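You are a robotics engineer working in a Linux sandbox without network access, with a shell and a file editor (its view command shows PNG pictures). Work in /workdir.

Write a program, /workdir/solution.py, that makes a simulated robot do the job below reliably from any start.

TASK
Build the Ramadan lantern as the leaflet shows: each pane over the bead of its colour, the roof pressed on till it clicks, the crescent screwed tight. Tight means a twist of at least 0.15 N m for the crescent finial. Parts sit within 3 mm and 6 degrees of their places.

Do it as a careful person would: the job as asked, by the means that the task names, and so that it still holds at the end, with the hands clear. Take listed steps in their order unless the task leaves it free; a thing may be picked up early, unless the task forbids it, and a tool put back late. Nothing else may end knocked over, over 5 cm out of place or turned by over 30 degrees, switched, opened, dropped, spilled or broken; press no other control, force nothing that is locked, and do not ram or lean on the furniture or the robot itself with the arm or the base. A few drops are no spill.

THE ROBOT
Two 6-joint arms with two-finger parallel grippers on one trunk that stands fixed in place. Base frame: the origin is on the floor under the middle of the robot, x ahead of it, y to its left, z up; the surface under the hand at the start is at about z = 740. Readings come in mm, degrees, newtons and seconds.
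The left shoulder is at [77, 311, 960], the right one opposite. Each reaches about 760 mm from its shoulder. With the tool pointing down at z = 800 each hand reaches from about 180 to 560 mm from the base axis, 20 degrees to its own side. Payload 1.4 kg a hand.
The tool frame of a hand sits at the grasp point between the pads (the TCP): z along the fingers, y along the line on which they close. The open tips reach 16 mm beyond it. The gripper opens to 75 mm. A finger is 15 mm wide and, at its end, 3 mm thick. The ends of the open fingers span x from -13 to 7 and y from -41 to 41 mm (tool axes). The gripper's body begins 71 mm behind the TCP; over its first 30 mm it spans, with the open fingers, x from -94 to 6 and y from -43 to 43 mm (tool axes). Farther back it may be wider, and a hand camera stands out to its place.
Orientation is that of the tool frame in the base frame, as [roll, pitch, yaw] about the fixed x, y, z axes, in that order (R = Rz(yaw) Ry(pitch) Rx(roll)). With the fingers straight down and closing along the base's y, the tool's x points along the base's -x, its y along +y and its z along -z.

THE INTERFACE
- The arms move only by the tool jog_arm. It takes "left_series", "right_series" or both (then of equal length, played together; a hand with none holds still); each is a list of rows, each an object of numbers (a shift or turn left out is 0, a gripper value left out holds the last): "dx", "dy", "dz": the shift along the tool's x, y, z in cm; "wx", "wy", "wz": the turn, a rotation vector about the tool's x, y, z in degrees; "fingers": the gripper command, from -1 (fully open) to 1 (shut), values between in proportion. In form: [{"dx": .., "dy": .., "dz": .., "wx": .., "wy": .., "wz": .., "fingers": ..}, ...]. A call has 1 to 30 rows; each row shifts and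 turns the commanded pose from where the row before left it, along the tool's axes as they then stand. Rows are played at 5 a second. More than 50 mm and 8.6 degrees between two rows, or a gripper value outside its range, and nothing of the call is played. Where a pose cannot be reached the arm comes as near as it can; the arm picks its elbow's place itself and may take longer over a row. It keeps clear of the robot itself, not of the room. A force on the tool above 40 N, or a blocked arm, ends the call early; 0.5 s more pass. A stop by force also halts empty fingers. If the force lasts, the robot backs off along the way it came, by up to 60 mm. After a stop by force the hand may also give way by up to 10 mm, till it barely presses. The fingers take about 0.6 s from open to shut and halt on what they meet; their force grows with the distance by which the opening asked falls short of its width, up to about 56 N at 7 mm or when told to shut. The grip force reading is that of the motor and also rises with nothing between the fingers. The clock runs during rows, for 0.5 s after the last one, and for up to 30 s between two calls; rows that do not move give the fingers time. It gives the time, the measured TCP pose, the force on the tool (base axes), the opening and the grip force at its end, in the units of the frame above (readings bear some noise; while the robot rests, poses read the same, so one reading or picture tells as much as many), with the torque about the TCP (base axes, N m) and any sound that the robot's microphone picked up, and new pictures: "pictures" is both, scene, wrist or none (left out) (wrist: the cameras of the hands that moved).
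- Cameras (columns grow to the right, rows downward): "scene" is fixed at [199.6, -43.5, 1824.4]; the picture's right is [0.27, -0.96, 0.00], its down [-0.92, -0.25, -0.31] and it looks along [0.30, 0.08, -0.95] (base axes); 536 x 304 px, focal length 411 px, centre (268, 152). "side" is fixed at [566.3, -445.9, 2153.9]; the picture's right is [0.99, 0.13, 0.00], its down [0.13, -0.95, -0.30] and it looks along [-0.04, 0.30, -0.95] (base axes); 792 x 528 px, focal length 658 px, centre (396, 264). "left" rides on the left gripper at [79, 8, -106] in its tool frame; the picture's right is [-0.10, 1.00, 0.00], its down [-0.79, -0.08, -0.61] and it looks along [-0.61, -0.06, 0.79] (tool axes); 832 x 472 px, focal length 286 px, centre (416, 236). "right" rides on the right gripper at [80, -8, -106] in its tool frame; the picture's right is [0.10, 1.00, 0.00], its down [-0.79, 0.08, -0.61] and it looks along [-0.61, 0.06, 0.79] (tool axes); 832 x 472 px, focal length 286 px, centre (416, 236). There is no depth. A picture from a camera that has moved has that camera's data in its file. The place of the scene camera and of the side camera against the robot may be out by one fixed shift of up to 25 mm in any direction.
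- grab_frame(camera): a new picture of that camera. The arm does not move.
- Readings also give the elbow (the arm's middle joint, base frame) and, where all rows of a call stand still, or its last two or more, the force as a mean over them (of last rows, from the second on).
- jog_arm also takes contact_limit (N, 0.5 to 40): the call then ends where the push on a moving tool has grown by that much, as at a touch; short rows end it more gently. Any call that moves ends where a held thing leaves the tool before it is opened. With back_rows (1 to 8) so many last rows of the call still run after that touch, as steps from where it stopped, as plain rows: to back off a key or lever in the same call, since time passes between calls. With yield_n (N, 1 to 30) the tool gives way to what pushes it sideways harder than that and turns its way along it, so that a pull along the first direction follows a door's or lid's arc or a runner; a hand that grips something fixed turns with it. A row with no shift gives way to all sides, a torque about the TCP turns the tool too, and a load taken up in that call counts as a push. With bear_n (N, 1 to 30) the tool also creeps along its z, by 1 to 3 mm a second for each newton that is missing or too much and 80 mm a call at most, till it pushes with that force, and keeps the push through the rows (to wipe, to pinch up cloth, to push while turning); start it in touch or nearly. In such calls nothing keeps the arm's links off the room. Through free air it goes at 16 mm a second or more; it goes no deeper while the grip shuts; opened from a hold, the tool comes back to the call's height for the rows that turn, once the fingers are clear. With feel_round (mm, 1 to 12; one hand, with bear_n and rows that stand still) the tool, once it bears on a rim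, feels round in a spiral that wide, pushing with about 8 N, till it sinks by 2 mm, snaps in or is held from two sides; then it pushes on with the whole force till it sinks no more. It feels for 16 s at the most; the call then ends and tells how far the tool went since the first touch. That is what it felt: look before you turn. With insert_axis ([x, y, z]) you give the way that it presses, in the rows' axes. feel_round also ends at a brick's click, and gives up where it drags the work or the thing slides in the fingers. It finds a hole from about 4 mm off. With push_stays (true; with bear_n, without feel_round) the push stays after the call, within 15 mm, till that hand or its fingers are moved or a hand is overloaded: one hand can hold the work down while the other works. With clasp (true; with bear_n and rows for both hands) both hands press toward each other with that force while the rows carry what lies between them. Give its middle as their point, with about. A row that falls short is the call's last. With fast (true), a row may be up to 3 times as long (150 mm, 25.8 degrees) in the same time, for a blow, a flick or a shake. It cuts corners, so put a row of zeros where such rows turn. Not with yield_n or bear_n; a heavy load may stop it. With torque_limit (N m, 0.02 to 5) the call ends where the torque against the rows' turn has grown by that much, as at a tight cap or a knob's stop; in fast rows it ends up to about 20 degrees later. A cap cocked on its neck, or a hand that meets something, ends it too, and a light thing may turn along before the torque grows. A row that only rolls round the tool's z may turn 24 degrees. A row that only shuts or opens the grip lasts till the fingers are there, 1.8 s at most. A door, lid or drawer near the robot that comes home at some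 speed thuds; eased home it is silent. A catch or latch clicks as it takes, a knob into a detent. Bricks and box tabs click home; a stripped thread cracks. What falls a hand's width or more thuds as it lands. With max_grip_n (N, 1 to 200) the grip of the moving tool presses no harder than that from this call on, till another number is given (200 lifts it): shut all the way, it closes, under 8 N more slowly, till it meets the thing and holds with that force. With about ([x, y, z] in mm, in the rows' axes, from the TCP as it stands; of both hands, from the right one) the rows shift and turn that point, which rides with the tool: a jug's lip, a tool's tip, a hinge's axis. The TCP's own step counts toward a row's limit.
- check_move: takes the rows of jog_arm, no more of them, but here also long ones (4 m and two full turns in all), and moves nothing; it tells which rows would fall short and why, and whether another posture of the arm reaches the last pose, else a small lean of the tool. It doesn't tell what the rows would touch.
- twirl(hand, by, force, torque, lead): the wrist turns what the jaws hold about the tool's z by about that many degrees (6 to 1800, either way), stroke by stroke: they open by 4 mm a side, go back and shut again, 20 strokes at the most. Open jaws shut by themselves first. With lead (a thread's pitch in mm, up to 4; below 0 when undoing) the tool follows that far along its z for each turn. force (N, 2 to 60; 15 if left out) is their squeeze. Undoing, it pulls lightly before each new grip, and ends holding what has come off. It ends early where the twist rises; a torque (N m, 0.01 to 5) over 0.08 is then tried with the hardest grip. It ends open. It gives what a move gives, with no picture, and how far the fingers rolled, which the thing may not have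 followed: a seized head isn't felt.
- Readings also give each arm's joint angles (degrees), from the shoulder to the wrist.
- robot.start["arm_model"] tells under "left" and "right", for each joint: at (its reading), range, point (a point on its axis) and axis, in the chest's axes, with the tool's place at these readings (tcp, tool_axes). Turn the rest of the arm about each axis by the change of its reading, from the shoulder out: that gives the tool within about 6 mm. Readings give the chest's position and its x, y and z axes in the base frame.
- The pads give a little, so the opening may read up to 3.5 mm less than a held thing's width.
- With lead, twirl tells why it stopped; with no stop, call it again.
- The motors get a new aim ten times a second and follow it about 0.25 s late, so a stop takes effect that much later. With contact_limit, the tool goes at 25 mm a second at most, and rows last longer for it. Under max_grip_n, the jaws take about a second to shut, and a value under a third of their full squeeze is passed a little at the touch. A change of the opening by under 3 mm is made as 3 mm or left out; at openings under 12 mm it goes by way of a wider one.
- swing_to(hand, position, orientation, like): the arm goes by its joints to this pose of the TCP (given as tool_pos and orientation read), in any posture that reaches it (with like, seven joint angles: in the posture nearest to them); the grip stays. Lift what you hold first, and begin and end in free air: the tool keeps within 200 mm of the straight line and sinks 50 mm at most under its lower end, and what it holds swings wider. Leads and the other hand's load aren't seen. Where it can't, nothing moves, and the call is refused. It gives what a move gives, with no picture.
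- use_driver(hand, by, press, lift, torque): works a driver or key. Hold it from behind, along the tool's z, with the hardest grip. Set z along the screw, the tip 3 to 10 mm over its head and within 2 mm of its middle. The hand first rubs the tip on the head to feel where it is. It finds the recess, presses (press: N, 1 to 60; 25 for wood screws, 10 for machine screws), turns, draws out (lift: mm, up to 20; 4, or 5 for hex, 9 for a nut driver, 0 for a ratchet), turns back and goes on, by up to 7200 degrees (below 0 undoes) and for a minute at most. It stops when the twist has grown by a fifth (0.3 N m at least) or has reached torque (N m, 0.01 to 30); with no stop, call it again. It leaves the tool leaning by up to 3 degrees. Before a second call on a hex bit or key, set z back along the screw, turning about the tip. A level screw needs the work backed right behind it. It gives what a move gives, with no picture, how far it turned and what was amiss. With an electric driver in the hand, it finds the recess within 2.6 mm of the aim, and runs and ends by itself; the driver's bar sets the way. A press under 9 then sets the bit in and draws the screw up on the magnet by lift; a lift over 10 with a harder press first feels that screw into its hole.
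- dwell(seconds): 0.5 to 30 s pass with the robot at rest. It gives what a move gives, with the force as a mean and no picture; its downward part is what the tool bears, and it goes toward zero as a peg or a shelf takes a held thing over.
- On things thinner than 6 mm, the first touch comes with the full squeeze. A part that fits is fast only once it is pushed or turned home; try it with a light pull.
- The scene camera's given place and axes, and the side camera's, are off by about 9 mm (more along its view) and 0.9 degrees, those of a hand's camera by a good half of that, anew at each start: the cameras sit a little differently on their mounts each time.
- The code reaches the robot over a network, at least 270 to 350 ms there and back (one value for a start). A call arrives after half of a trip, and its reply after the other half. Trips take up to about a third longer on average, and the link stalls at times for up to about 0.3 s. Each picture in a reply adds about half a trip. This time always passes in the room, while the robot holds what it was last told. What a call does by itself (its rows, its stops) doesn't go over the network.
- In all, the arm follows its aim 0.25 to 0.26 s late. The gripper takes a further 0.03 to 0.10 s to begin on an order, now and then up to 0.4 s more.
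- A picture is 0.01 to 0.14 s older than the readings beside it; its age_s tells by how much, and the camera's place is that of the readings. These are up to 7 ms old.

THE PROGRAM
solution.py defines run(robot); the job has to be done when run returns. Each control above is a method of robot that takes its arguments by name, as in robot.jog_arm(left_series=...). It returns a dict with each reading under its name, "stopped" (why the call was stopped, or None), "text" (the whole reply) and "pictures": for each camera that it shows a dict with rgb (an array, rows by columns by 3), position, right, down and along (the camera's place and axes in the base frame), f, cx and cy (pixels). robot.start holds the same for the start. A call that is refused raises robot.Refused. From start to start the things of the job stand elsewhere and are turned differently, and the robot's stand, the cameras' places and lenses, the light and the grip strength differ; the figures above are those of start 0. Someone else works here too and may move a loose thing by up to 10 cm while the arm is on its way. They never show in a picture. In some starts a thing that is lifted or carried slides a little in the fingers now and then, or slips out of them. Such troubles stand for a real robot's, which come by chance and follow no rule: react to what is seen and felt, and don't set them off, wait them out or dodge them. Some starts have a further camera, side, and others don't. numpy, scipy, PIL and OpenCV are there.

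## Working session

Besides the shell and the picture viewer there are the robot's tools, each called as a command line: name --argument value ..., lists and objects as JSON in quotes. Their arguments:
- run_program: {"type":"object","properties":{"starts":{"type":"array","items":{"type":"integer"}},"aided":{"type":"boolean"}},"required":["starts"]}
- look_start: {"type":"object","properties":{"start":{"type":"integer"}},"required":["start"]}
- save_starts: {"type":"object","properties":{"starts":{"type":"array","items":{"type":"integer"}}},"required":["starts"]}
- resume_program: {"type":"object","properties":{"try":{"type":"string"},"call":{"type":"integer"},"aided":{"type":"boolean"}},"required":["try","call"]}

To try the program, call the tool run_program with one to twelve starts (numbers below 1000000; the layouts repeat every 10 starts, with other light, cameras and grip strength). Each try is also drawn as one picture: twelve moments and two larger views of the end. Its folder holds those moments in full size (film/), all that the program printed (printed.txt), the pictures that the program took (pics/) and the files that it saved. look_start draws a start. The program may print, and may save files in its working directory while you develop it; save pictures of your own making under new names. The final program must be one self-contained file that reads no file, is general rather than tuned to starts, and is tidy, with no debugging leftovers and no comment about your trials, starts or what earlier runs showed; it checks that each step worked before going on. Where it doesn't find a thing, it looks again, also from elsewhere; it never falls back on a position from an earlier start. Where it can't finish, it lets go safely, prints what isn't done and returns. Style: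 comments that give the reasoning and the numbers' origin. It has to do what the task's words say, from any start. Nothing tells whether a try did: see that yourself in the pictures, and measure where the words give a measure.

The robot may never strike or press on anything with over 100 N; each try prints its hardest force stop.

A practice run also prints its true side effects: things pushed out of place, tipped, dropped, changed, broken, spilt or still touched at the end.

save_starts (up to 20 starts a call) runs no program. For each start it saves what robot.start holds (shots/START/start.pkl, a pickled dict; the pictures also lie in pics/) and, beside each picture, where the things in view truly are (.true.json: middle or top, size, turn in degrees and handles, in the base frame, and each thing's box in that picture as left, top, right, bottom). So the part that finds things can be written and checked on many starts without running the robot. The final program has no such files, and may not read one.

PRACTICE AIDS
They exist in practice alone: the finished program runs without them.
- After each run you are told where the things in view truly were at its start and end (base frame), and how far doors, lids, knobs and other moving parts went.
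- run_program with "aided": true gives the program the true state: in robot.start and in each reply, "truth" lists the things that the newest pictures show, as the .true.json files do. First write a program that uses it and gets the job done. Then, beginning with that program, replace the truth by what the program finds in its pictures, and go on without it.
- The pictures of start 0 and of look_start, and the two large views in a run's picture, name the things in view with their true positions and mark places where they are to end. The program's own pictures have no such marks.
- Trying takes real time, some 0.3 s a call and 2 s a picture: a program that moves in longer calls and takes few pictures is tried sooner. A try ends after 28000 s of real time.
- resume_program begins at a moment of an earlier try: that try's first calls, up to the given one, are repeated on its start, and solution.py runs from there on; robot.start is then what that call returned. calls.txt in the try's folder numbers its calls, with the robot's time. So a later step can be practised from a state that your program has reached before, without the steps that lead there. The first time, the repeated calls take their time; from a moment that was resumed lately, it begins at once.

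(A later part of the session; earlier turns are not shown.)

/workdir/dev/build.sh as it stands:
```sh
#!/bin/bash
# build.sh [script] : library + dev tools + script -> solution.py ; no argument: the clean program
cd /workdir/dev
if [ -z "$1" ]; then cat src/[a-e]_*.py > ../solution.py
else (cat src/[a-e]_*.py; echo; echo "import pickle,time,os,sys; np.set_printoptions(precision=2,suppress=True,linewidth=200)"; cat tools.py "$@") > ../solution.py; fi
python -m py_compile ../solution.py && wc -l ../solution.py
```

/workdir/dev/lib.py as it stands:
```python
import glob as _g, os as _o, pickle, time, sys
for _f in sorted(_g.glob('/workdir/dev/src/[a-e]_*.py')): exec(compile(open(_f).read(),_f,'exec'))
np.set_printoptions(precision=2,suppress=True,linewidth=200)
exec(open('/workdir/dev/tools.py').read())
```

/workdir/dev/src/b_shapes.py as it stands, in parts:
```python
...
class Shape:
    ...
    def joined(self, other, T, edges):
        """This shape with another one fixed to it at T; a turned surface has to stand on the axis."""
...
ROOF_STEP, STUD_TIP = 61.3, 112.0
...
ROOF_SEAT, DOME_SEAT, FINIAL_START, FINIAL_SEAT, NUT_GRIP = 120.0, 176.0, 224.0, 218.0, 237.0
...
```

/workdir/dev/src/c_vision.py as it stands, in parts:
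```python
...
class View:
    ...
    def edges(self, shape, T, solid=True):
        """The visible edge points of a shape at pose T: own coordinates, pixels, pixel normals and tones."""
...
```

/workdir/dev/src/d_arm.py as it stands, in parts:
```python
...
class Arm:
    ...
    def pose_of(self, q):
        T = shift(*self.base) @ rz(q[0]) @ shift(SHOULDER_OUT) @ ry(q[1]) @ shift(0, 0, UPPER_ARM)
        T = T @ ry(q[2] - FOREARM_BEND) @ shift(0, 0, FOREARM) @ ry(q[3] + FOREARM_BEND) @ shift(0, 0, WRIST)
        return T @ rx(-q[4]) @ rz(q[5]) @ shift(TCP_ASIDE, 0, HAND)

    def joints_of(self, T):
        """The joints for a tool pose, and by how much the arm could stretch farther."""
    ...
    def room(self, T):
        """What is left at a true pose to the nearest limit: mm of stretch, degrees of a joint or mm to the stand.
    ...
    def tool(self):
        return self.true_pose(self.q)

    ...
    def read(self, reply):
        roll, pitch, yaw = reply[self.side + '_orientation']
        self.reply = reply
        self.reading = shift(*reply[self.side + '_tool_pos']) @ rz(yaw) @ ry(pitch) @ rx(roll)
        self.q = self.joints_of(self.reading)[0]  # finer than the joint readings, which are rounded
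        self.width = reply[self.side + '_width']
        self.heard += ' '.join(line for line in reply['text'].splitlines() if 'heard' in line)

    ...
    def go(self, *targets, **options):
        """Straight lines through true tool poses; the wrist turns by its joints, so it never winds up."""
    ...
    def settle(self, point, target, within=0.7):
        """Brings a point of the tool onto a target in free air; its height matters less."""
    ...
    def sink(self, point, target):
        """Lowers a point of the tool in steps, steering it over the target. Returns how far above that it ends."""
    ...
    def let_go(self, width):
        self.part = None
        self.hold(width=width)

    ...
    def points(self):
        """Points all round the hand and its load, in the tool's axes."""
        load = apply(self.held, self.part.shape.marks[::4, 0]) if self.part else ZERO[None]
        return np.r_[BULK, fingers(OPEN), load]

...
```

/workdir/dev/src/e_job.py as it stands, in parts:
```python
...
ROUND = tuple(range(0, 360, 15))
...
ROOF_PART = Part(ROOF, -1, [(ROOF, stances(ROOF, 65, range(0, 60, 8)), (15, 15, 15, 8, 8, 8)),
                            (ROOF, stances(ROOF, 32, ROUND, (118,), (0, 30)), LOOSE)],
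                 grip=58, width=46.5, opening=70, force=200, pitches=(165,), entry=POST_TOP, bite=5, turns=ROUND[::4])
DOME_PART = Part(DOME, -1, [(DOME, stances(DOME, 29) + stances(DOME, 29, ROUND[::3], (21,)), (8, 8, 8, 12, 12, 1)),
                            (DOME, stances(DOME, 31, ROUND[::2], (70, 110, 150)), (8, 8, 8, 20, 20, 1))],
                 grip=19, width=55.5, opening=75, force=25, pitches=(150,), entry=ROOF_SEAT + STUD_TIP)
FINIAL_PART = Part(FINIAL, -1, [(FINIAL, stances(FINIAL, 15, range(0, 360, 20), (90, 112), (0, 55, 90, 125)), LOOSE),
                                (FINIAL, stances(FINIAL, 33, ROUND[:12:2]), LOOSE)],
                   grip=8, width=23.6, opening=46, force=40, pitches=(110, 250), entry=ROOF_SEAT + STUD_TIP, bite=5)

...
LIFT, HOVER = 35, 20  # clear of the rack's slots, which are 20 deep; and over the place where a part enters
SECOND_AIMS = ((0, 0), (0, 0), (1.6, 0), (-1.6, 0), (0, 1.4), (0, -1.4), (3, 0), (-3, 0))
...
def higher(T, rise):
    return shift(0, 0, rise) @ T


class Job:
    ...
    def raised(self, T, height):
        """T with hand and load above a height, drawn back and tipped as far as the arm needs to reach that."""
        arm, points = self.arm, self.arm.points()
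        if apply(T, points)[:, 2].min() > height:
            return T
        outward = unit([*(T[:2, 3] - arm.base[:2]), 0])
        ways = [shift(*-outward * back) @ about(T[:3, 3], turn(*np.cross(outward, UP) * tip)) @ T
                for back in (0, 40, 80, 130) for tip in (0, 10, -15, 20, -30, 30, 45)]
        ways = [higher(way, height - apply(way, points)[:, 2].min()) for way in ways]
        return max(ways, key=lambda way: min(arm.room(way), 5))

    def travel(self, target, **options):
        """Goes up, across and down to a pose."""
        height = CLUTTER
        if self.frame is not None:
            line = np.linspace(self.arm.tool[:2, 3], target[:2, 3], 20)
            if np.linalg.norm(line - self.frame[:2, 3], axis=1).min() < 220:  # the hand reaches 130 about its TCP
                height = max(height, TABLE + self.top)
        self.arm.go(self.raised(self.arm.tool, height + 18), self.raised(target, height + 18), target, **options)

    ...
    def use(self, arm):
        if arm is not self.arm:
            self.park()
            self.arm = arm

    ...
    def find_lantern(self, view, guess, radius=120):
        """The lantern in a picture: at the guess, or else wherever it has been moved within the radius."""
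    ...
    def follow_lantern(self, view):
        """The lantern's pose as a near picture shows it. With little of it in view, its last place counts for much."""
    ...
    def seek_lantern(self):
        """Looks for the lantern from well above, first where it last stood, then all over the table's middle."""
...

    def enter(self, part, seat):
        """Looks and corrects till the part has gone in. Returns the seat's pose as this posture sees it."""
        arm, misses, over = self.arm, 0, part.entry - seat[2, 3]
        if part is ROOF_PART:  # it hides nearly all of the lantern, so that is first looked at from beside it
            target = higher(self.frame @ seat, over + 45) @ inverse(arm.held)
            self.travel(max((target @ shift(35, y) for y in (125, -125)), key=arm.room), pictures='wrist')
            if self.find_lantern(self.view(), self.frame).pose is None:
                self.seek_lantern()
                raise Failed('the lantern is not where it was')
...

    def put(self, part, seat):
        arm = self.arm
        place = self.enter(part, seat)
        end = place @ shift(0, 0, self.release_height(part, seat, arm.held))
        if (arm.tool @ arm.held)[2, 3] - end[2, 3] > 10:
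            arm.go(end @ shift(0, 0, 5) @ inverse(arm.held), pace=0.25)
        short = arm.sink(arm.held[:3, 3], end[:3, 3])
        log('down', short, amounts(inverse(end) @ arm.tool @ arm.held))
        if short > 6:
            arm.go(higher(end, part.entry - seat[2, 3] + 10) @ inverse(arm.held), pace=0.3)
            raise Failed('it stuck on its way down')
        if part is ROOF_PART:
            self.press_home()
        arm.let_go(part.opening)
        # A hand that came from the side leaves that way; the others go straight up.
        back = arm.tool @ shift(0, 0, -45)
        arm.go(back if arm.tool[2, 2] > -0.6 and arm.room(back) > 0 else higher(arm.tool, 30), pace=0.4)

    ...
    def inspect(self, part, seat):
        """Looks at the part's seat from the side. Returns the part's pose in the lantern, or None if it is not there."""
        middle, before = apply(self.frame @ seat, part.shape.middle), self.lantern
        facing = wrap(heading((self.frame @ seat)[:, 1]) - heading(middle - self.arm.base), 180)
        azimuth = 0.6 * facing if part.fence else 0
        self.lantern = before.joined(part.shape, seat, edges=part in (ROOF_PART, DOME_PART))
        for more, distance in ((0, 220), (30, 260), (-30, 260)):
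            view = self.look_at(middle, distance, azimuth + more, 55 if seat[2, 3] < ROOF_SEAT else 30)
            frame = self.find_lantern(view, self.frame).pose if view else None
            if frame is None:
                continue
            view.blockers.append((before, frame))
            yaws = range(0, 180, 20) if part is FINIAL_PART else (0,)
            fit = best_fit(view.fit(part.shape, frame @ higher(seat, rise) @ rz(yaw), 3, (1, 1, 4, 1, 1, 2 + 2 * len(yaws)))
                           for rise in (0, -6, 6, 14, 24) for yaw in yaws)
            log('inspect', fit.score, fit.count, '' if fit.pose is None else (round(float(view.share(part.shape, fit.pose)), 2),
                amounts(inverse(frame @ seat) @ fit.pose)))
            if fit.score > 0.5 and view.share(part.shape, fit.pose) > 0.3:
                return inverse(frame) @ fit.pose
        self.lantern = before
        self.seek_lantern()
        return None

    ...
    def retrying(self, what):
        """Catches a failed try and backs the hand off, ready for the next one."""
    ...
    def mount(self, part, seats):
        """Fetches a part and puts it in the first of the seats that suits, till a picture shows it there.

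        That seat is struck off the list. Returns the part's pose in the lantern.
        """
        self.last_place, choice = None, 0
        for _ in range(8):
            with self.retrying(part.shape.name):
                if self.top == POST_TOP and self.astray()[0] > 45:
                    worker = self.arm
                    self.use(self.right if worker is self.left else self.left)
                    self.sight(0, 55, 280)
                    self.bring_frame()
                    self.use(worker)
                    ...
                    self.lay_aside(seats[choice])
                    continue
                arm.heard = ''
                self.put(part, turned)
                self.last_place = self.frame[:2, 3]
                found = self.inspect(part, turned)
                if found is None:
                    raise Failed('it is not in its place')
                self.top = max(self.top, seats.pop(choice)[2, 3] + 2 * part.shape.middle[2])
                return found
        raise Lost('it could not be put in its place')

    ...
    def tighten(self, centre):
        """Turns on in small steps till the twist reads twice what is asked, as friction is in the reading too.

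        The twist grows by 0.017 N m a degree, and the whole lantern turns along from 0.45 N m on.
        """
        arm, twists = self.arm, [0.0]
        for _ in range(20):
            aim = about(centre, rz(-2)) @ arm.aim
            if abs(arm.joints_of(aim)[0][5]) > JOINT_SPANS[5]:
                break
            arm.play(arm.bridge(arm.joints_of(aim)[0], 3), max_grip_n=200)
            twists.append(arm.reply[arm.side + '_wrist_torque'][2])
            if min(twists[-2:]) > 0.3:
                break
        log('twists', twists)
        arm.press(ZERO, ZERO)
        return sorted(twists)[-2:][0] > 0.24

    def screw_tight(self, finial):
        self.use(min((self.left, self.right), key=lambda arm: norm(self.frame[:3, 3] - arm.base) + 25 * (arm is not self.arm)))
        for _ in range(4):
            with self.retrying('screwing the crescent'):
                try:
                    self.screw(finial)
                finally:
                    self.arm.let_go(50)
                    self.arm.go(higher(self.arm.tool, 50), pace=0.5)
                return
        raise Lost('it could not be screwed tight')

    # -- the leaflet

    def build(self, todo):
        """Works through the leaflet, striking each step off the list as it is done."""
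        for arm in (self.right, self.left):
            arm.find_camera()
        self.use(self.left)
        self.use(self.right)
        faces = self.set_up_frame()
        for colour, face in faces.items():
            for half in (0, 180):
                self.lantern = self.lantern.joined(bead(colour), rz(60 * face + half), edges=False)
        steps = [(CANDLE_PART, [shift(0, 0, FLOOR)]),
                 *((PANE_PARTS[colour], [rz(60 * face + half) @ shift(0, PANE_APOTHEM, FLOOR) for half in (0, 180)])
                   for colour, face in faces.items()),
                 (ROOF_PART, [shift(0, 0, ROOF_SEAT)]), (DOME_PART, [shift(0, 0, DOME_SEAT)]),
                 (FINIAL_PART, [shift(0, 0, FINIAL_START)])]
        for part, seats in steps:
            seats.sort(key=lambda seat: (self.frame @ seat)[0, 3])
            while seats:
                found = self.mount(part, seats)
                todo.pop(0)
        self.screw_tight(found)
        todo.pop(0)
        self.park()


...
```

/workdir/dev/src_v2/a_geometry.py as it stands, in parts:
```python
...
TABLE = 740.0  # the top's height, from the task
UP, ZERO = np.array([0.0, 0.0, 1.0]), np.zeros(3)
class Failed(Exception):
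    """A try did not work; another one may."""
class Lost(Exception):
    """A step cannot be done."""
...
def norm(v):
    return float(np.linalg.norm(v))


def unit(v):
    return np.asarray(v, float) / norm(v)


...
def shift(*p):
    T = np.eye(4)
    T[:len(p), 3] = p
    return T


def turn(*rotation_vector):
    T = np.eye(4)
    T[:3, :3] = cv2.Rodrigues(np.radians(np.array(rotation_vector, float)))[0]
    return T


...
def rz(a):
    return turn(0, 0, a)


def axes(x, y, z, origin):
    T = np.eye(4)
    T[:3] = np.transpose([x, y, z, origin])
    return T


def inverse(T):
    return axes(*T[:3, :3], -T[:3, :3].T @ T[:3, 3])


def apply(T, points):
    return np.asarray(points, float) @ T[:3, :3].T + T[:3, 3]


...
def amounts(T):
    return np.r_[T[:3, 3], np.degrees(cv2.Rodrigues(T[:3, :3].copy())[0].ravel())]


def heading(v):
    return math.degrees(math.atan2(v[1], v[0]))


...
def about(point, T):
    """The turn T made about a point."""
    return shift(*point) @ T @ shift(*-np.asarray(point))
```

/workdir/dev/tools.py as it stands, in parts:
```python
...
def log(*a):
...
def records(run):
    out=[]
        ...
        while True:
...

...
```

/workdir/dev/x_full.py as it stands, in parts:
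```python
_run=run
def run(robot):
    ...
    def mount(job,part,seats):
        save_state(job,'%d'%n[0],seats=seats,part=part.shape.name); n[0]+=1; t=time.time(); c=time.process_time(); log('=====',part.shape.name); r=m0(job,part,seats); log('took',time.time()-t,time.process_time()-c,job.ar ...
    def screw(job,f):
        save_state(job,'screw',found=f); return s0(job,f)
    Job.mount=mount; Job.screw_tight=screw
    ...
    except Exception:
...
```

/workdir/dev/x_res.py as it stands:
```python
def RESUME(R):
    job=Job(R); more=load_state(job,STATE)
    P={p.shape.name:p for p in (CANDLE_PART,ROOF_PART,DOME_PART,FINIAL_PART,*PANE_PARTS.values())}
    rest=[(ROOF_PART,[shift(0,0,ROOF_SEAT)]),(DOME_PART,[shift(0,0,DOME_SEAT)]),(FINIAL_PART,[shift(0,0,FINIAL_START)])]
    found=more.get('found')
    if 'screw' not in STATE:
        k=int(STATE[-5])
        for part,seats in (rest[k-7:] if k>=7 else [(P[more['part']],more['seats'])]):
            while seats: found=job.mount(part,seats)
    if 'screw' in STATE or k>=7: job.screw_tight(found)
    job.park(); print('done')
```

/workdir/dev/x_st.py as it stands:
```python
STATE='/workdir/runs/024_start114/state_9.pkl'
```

View /workdir/pics/m.png

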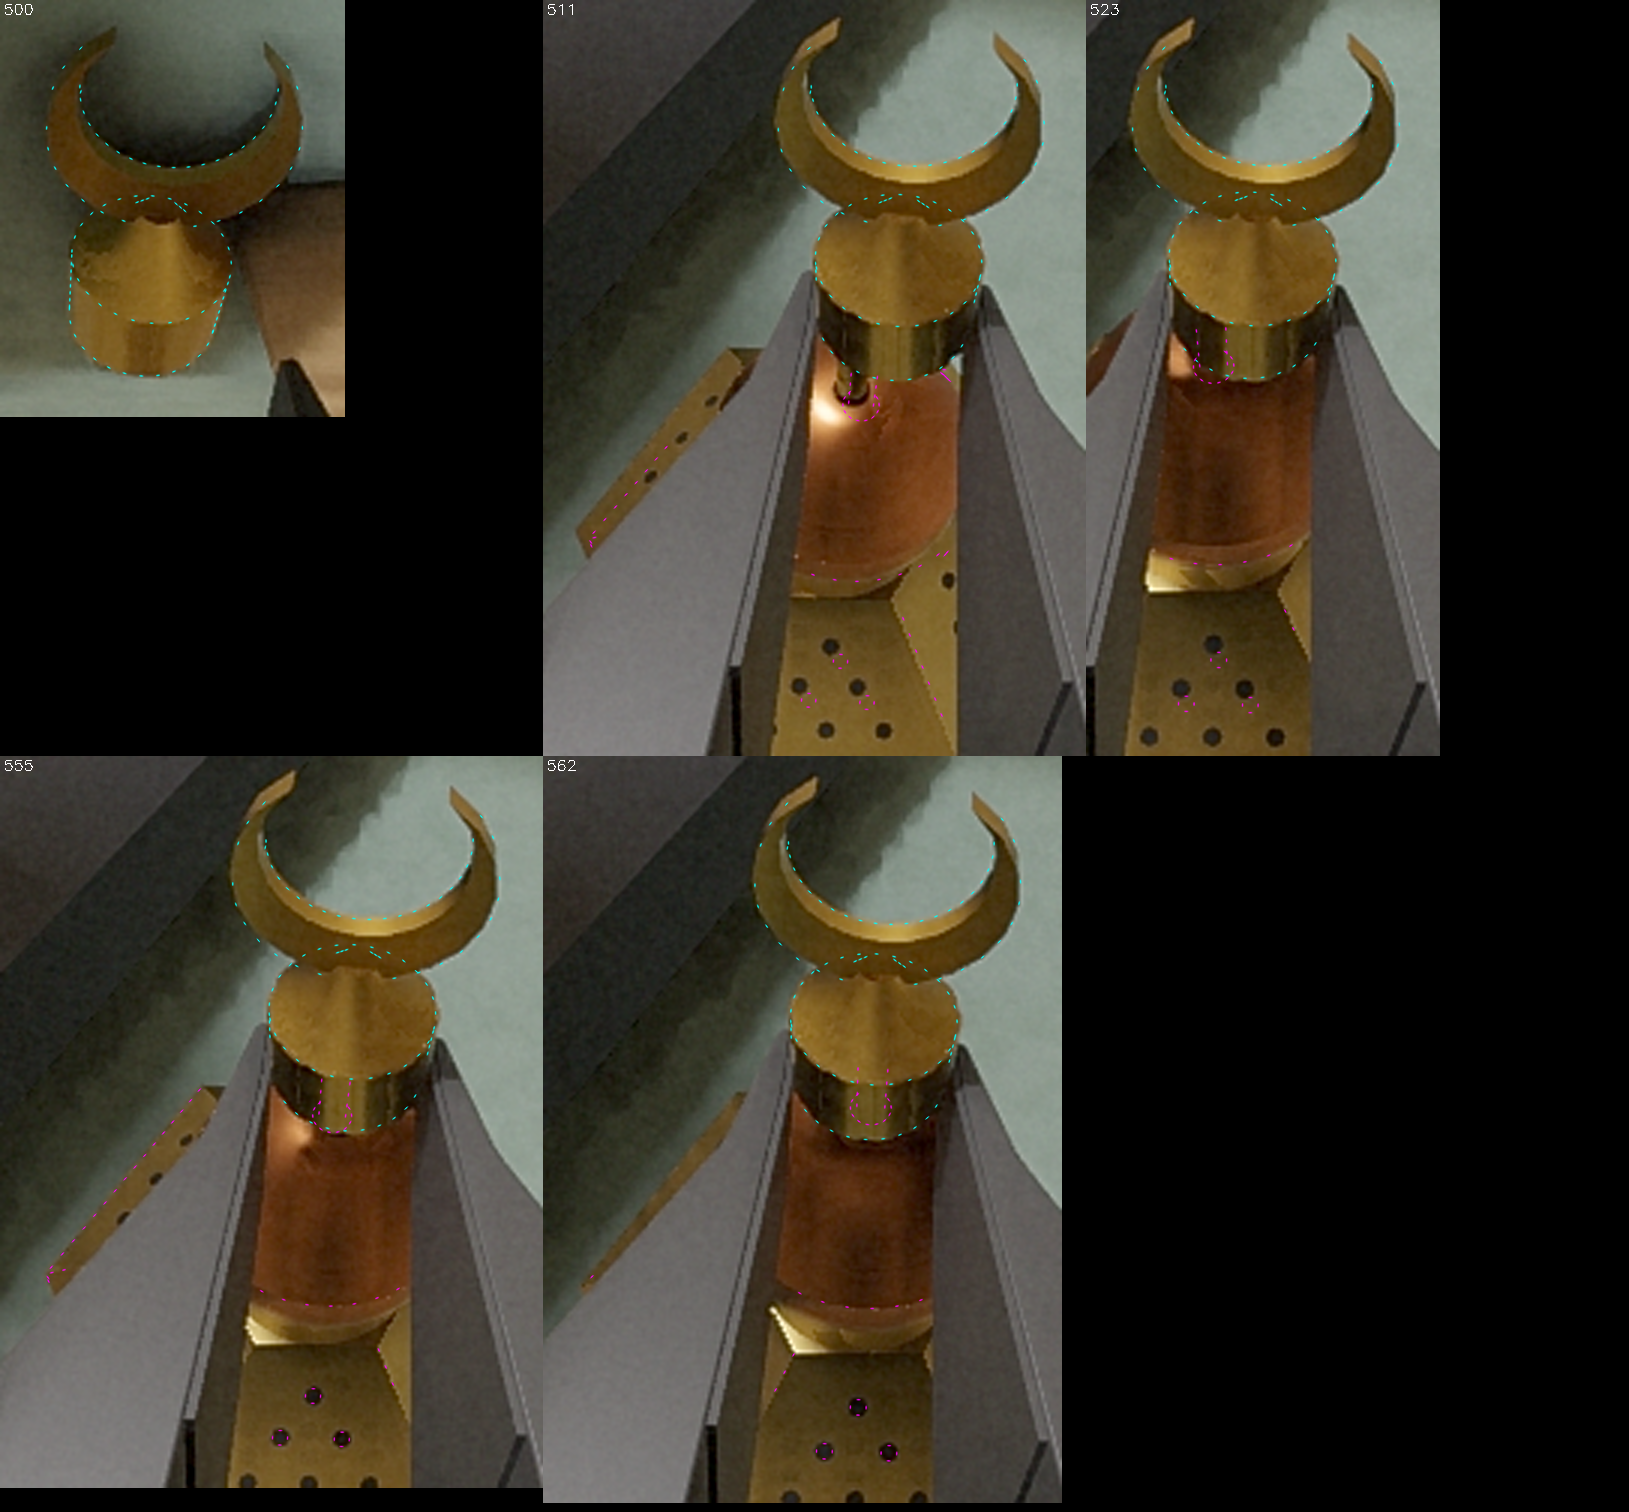

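```bash
cd /workdir/dev && cat > f13.py <<'E'
from lib import *
run,name,a,b=sys.argv[1],sys.argv[2],int(sys.argv[3]),int(sys.argv[4]); side=sys.argv[5] if len(sys.argv)>5 else 'right'
for r in records(run):
    if r['kind']=='call' and a<=r['call']<=b:
        rep=r['rep']; tr=rep.get('truth',[]); t=[t for t in tr if name in t['name'] and 'board' not in t['name']]; f=[t for t in tr if 'frame' in t['name']]
        print(r['call'],r['name'][:3],len(r['args'].get(side+'_series',[])),'P' if 'pictures' in r['args'] else ' ',rep[side+'_tool_pos'],rep[side+'_width'],rep[side+'_ft_force'],[(x['centre'],x['yaw'],x['tilt']) for x in t+f])
E
python f13.py 025_start114 finial 509 566 | awk '/P/ || NR>44 || (NR>8&&NR<16)' | cut -c1-170
```

```text
511 jog 30 P [311.5, -31.5, 996.1] 24.1 [0.0, 0.4, 0.6] [([313.0, -24.0, 1018.0], -159.0, 4), ([308.0, -22.0, 804.0], 25.0, 0)]
512 jog 4 P [309.8, -30.4, 983.1] 24.1 [0.3, -0.2, 0.3] [([312.0, -23.0, 1004.0], -159.0, 2), ([308.0, -22.0, 804.0], 25.0, 0)]
517 jog 2   [311.1, -30.0, 980.4] 24.1 [0.8, -1.0, -2.5] [([313.0, -22.0, 1001.0], -158.0, 2), ([308.0, -22.0, 804.0], 25.0, 0)]
518 jog 2   [311.2, -30.0, 980.4] 24.1 [-0.5, -0.3, -1.3] [([313.0, -22.0, 1001.0], -158.0, 2), ([308.0, -22.0, 804.0], 25.0, 0)]
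519 jog 2   [309.8, -30.2, 977.4] 24.1 [-0.4, -0.1, 0.2] [([312.0, -22.0, 999.0], -158.0, 1), ([308.0, -22.0, 804.0], 25.0, 0)]
520 jog 2   [311.0, -30.1, 977.4] 24.1 [-4.2, 0.2, 1.5] [([314.0, -22.0, 999.0], -158.0, 1), ([308.0, -22.0, 804.0], 25.0, 0)]
521 jog 2   [311.5, -30.1, 977.1] 24.1 [-2.6, -0.3, 1.6] [([314.0, -22.0, 999.0], -158.0, 1), ([308.0, -22.0, 804.0], 25.0, 0)]
522 jog 2   [311.8, -29.8, 976.3] 24.1 [-3.1, -1.3, 2.2] [([315.0, -21.0, 999.0], -159.0, 1), ([308.0, -22.0, 804.0], 25.0, 0)]Traceback (most recent call last):
  File "/workdir/dev/f13.py", line 6, in <module>
    print(r['call'],r['name'][:3],len(r['args'].get(side+'_series',[])),'P' if 'pictures' in r['args'] else ' ',rep[side+'_tool_pos'],rep[side+'_width'],rep[side+'_ft_force'],[(x['centre'],x['yaw'],x['tilt']) for x in t+f])
                                                                                                                ~~~^^^^^^^^^^^^^^^^^^
KeyError: 'right_tool_pos'
```

```bash
cd /workdir/dev && sed -i "s/if r\['kind'\]=='call' and/if r['kind']=='call' and r['name']!='grab_frame' and/" f13.py && python f13.py 025_start114 finial 509 566 | awk '/^(522|524|529|531|540|542|553|555|56.) /' | cut -c1-170
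```

```text
522 jog 2   [311.8, -29.8, 976.3] 24.1 [-3.1, -1.3, 2.2] [([315.0, -21.0, 999.0], -159.0, 1), ([308.0, -22.0, 804.0], 25.0, 0)]
524 jog 5 P [312.0, -30.8, 981.4] 24.1 [2.2, 0.2, 0.1] [([313.0, -22.0, 1002.0], -158.0, 2), ([308.0, -22.0, 804.0], 25.0, 0)]
529 jog 2   [311.9, -29.9, 976.5] 24.1 [-1.9, 0.1, 2.8] [([315.0, -22.0, 999.0], -158.0, 1), ([308.0, -22.0, 804.0], 25.0, 0)]
531 jog 5 P [311.5, -28.7, 982.1] 24.1 [2.2, -0.8, 0.0] [([314.0, -21.0, 1003.0], -158.0, 2), ([308.0, -22.0, 804.0], 25.0, 0)]
540 jog 2   [310.9, -28.5, 976.8] 24.1 [-2.0, 0.2, 3.2] [([314.0, -20.0, 999.0], -159.0, 1), ([308.0, -22.0, 804.0], 25.0, 0)]
542 jog 5 P [307.1, -31.8, 983.7] 24.1 [2.1, 0.7, -1.1] [([308.0, -23.0, 1005.0], -158.0, 2), ([308.0, -22.0, 804.0], 25.0, 0)]
553 jog 2   [307.2, -33.6, 976.0] 24.1 [-0.8, 0.3, 2.1] [([309.0, -25.0, 998.0], -158.0, 0), ([308.0, -22.0, 804.0], 25.0, 0)]
555 jog 5 P [306.1, -31.9, 983.9] 24.1 [4.2, -1.0, -1.7] [([308.0, -24.0, 1005.0], -159.0, 3), ([308.0, -22.0, 804.0], 25.0, 0)]
560 jog 2   [303.9, -31.4, 975.5] 24.1 [-0.2, 0.0, -0.2] [([307.0, -24.0, 997.0], -159.0, 1), ([308.0, -22.0, 804.0], 25.0, 0)]
561 jog 2   [304.1, -31.1, 974.9] 24.1 [-1.8, 1.5, 0.7] [([308.0, -24.0, 997.0], -159.0, 0), ([308.0, -22.0, 804.0], 25.0, 0)]
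563 jog 2   [305.2, -30.8, 970.6] 24.1 [-3.0, -0.2, 0.0] [([309.0, -23.0, 992.0], -159.0, 0), ([308.0, -22.0, 804.0], 25.0, 0)]
564 jog 1   [305.7, -30.7, 970.5] 46.1 [-0.8, 0.0, 0.4] [([308.0, -22.0, 991.0], -159.0, 0), ([308.0, -22.0, 804.0], 25.0, 0)]
565 jog 5   [327.1, -68.7, 983.9] 46.1 [-4.0, 1.2, -0.5] [([308.0, -22.0, 991.0], -159.0, 0), ([308.0, -22.0, 804.0], 25.0, 0)]
566 jog 4   [327.3, -69.2, 1014.4] 46.1 [-0.9, 0.8, -1.7] [([308.0, -22.0, 991.0], -159.0, 0), ([308.0, -22.0, 804.0], 25.0, 0)]
```

```bash
cd /workdir/dev && cat > ed.py <<'E'
def sub(f,a,b,n=1):
    s=open('/workdir/dev/src/'+f).read(); assert s.count(a)>=1,(f,a); open('/workdir/dev/src/'+f,'w').write(s.replace(a,b,n))
def cut(f,a,b,new):
    s=open('/workdir/dev/src/'+f).read(); i=s.index(a); j=s.index(b,i); open('/workdir/dev/src/'+f,'w').write(s[:i]+new+s[j:])
A,B,C,D,J='a_geometry.py','b_shapes.py','c_vision.py','d_arm.py','e_job.py'
E
python - <<'E'
from ed import *
cut(J,'        outward = unit([*(T[:2, 3] - arm.base','    def travel','''        outward, q, ways = unit([*(T[:2, 3] - arm.base[:2]), 0]), arm.joints_of(T)[0], []
        for eased in (1, 0.85, 0.7, 0.4):  # a wrist near its limits is straightened on the way
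            start = axes(*arm.pose_of(q * [1, 1, 1, 1, eased, eased])[:3, :3].T, T[:3, 3])
            for back, tip in itertools.product((0, 40, 80, 130), (0, 10, -15, 20, -30, 30, 45)):
                way = shift(*-outward * back) @ about(T[:3, 3], turn(*np.cross(outward, UP) * tip)) @ start
                ways.append(higher(way, height - apply(way, points)[:, 2].min()))
                if arm.room(ways[-1]) > 4:
                    return ways[-1]
        return max(ways, key=arm.room)

''')
cut(J,'    def enter(self','    def put(self','''    def hover(self, part, seat):
        """Brings the part over its seat. Where hand and part hide the lantern, that is also looked at from beside."""
        arm, rise = self.arm, part.entry - seat[2, 3] + HOVER
        self.travel(higher(self.frame @ seat, rise) @ inverse(arm.held), pictures='wrist')
        view = self.view()
        if len(view.edges(self.lantern, self.frame)[0]) < 110:
            aside = 62 + abs(apply(arm.held, part.shape.marks[:, 0])[:, 1]).max()
            poses = (higher(arm.tool @ shift(x * aside, y * aside), z) for z in (20, 5) for x in (0.3, 0) for y in (1, -1))
            arm.go(max(poses, key=lambda T: min(arm.room(T), self.gap(T, arm.points()) - 8, 4)), pictures='wrist')
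            stand = self.stand
            if self.find_lantern(self.view(), self.frame).pose is None or stand != self.stand:
                self.seek_lantern()
                raise Failed('the lantern is not where it was')
            arm.go(higher(self.frame @ seat, rise) @ inverse(arm.held), pictures='wrist')
            view = self.view()
        return view

    def enter(self, part, seat):
        """Looks and corrects till the part has gone in. Returns the seat's pose as this posture sees it."""
        arm, view, over, stops = self.arm, self.hover(part, seat), part.entry - seat[2, 3], []
        for _ in range(20):
            place, foot = self.follow_lantern(view) @ seat, arm.held[:3, 3]
            error = amounts(inverse(place) @ arm.tool @ arm.held)
            gap = error[2] - over
            log('enter', gap, error)
            # A picture gives the depth to 3 mm; against an earlier miss the arm's readings give it to 1.
            if norm(error[:2]) < 4.5 and stops and (gap < -0.6 * part.bite or arm.tool[2, 3] < max(stops) - 3.5):
                return place
            # After a miss the aim is varied, mostly along the camera's view, where one picture tells least.
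            along = rz(heading(place[:3, 3] - view.camera[:3, 3]))
            aim = shift(*apply(along, [*SECOND_AIMS[len(stops) % len(SECOND_AIMS)], 0])) @ place @ shift(0, 0, over)
            crooked = norm(error[3:5] if part.turns is ROUND else error[3:]) > 2
            if gap < 0 or (stops and arm.tool[2, 3] < stops[-1] + 1):
                arm.go(higher(arm.tool, 6 - gap), aim @ shift(0, 0, 6) @ inverse(arm.held), pace=0.3, pictures='wrist')
            elif crooked or gap > 12 or norm(error[:2]) > 6:
                arm.go(aim @ shift(0, 0, 6) @ inverse(arm.held), pace=0.36, pictures='wrist')
            else:
                arm.settle(foot, apply(aim, 4 * UP))
                short = arm.sink(foot, apply(aim, -part.bite * UP))
                log('sunk', short, (inverse(aim) @ arm.tool @ arm.held)[:3, 3])
                stops.append(arm.tool[2, 3])
            view = self.view()
        raise Failed('it would not go in')

''')
sub(J,'entry=ROOF_SEAT + STUD_TIP, bite=5)','entry=ROOF_SEAT + STUD_TIP)')
E
./build.sh x_full.py x_res.py x_st.py
```

```text
1665 ../solution.py
```

resume_program --try "024_start114" --call 496 --aided true

```text
start 114: the program ran to its end; ended at 1294 s after 107 calls; force stops 0; side effects: none; picture: runs/026_start114/film.png
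truly, at the start (base frame, mm): lantern frame middle [516.0, -16.0, 804.0], turned 88.0 degrees; tall wax candle middle [412.0, 324.0, 795.0], turned -85.0 degrees; red pane middle [477.0, 330.0, 803.0], turned -85.0 degrees; green pane middle [470.0, 406.0, 803.0], turned -85.0 degrees; blue pane middle [483.0, 254.0, 803.0], turned -85.0 degrees; red pane middle [543.0, 412.0, 803.0], turned -85.0 degrees; green pane middle [556.0, 261.0, 803.0], turned -85.0 degrees; blue pane middle [549.0, 336.0, 803.0], turned -85.0 degrees; copper dome middle [518.0, -421.0, 773.0], turned -132.0 degrees; lantern roof middle [396.0, -270.0, 808.0], turned -59.0 degrees; crescent finial middle [384.0, -438.0, 749.0], turned -109.0 degrees; pane board middle [482.0, 331.0, 756.0], turned -85.0 degrees; roof board middle [485.0, -300.0, 746.0], turned -90.0 degrees
truly, at the end (base frame, mm): lantern frame middle [309.0, -22.0, 804.0], turned 25.0 degrees; red pane middle [287.0, 25.0, 815.0], turned -155.0 degrees; green pane middle [360.0, -26.0, 815.0], turned -95.0 degrees; blue pane middle [338.0, 20.0, 815.0], turned 145.0 degrees; red pane middle [331.0, -69.0, 815.0], turned -155.0 degrees; green pane middle [257.0, -18.0, 815.0], turned -94.0 degrees; blue pane middle [279.0, -65.0, 815.0], turned 145.0 degrees; copper dome middle [308.0, -22.0, 937.0], turned -68.0 degrees; lantern roof middle [309.0, -22.0, 916.0], turned 26.0 degrees; crescent finial middle [309.0, -22.0, 985.0], turned 176.0 degrees; pane board middle [482.0, 331.0, 756.0], turned -85.0 degrees; roof board middle [485.0, -299.0, 746.0], turned -90.0 degrees
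#592 STOP stopped in row 24 (right hand): the torque grew by the amount asked; the commanded pose is now the measured one
done
```

```bash
cd /workdir/dev; cut -c1-170 $(ls -d ../runs/* | tail -1)/out.txt | head -90
```

```text
#496 STATE 0
#496 ===== finial
#497 spot finial 0.52 70 [380.8 -439.5 766.8 | yaw 81.7 tilt 126.3]
#498 spot finial 0.93 104 [399.8 -448.5 752.3 | yaw -110.6 tilt 106.6]
#498 plan 60.42 110.0 [-28.32  -3.8    6.53  -1.78 -23.58  -4.19]
#499 spot finial 0.87 107 [400.0 -446.5 753.5 | yaw -108.6 tilt 104.3]
#499 plan 61.28 115.0 [ 0.06  2.29 -0.04 -0.02 -2.77 -0.29]
#500 spot finial 0.85 106 [400.5 -444.5 754.3 | yaw -108.7 tilt 105.2]
#500 plan 59.36 110.0 [ 0.3   0.62 -0.24  0.29  4.11 -0.02]
#508 grip 9.79 24.1 [ 8.5   0.36 11.4 ]
#509 turn 12.69 0
#511 held 0.77 93 True [ 0.13 -0.45  0.51 -1.13  0.82 -1.39]
#512 held 0.8 96 True [ 0.22 -0.26  0.75 -0.91  1.62 -1.66]
#512 lantern 0.94 155 [295.8 -20.0 740.1 | yaw -33.5 tilt 0.4]
#513 held 0.77 93 True [ 0.11 -0.53  0.44 -1.39  0.47 -1.36]
#513 follow 0.95 39 [297.2 -21.5 739.7 | yaw -34.0 tilt 0.5]
#513 enter 17.54 [ 1.86 -1.22 25.54  1.54  0.08  0.08]
#514 held 0.78 94 True [ 0.29 -0.55  0.21 -1.47  0.63 -1.39]
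#514 follow 0.98 40 [297.3 -20.9 740.1 | yaw -33.6 tilt 0.3]
#514 enter 2.59 [-0.25  1.35 10.59  0.72 -0.41 -0.69]
#524 sunk 1.67 [-0.56 -0.65 -7.33]
#525 held 0.78 94 True [ 0.37 -0.6   0.16 -1.73  0.87 -1.41]
#525 follow 0.98 30 [296.5 -20.8 740.9 | yaw -33.5 tilt 0.3]
#525 enter -7.89 [-1.04  0.05  0.11 -1.5  -2.6  -0.95]
#525 down 0.11 [-1.04  0.05  0.11 -1.5  -2.6  -0.95]
#528 lantern 0.95 184 [305.3 -18.2 739.9 | yaw -34.4 tilt 0.4]
#528 inspect 0.85 107 (0.83, array([-0.36,  0.17,  0.49, -0.37, -0.66, -3.65]))
#528 took 89.02 8.22 985.5
#528 STATE screw
#529 follow 0.95 290 [303.8 -21.4 740.4 | yaw -34.1 tilt 0.2]
#530 follow 0.92 335 [303.9 -21.4 741.5 | yaw -34.1 tilt 0.2]
#533 stroke False 23.4 [0.04, -0.09, 0.06] [-0.1, -1.4, -0.9] [ 0.29 -0.8  -1.79]
#537 stroke False 23.4 [0.14, -0.12, 0.04] [0.4, 0.8, 0.2] [-1.01  0.18 -2.31]
#541 stroke False 23.4 [-0.01, 0.09, 0.05] [-3.0, -2.5, 0.0] [-1.53  0.4  -2.14]
#545 stroke False 23.4 [-0.03, 0.19, 0.06] [-1.3, -1.5, -0.2] [-1.73  0.47 -3.15]
#550 stroke False 23.4 [0.03, 0.09, 0.05] [-1.7, -2.8, -0.7] [-3.38  1.76 -1.74]
#556 stroke False 23.4 [-0.11, 0.22, 0.06] [-0.1, -0.8, 0.9] [-2.79  1.47 -1.84]
#561 stroke False 23.4 [-0.11, 0.23, 0.05] [-0.5, -1.2, 0.6] [-2.72  1.29 -2.15]
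#566 stroke False 23.4 [0.07, 0.18, 0.05] [-0.6, -1.2, -0.5] [-3.3   1.96 -2.92]
#571 stroke False 23.4 [-0.27, 0.3, 0.03] [0.1, -1.2, 1.2] [-2.68  1.36 -1.55]
#577 stroke False 23.4 [0.23, 0.06, 0.07] [-1.1, -3.2, -0.2] [-3.09  1.76 -2.62]
#582 stroke False 23.4 [-0.19, 0.25, 0.11] [0.5, 1.5, 2.7] [-1.8   0.99 -0.85]
#587 stroke False 23.4 [0.17, 0.0, 0.05] [-1.3, -3.0, -0.5] [-2.88  1.77 -1.23]
#592 STOP stopped in row 24 (right hand): the torque grew by the amount asked; the commanded pose is now the measured one
#592 stroke True 23.4 [0.2, -0.09, -0.06] [0.9, 0.8, 1.0] [-1.85 -0.02 -0.72]
#599 twists [0.0, 0.08, 0.21, 0.18, 0.23, 0.26, 0.34, 0.31]
done
```

```bash
cd /workdir/dev && python - <<'E'
from ed import *
sub(J,'''        self.lantern = before.joined(part.shape, seat, edges=part in (ROOF_PART, DOME_PART))
''','''        if part is not FINIAL_PART:  # which is still to be turned
            self.lantern = before.joined(part.shape, seat, edges=part in (ROOF_PART, DOME_PART))
''')
cut(J,'    def screw_tight','    # -- the leaflet','''    def screw_tight(self):
        """Screws the crescent on with the nearer arm, till it is tight and a picture shows it down on the dome."""
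        tight = False
        for _ in range(6):
            with self.retrying('screwing the crescent'):
                self.use(min((self.left, self.right), key=lambda arm: norm(self.frame[:3, 3] - arm.base) - 25 * (arm is self.arm)))
                finial = self.inspect(FINIAL_PART, shift(0, 0, FINIAL_SEAT))
                if tight and finial is not None and finial[2, 3] < FINIAL_SEAT + 3:
                    return
                tight = False
                if finial is None:
                    self.mount(FINIAL_PART, [shift(0, 0, FINIAL_START)])
                    continue
                try:
                    self.screw(finial)
                    tight = True
                finally:
                    self.arm.let_go(50)
                    self.arm.go(self.arm.tool @ shift(0, 0, -8), self.raised(self.arm.tool, TABLE + self.top + 5), pace=0.5)
        raise Lost('it could not be screwed tight')

''')
sub(J,'''                found = self.mount(part, seats)
                todo.pop(0)
        self.screw_tight(found)
''','''                self.mount(part, seats)
                todo.pop(0)
        self.screw_tight()
''')
sub(J,'''
        That seat is struck off the list. Returns the part's pose in the lantern.
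''','''
        That seat is struck off the list.
''')
sub(J,'''2 * part.shape.middle[2])
                return found
''','''2 * part.shape.middle[2])
                return
''')
sub(J,'''        for _ in range(20):
            aim = about(centre''','''        for _ in range(14):
            aim = about(centre''')
sub(J,'if min(twists[-2:]) > 0.3:','if min(twists[-2:]) > 0.32:')
sub(J,"self.arm.go(self.arm.tool @ shift(0, 0, -8), self.raised(self.arm.tool, TABLE + self.top + 5), pace=0.5)","self.arm.go(self.raised(self.arm.tool, TABLE + self.top + 5), pace=0.5)")
E
sed -i "s/def screw(job,f):/def screw(job):/; s/save_state(job,'screw',found=f); return s0(job,f)/save_state(job,'screw'); return s0(job)/" x_full.py; sed -i 's/job.screw_tight(found)/job.screw_tight()/' x_res.py
./build.sh x_full.py
```

```text
1663 ../solution.py
```

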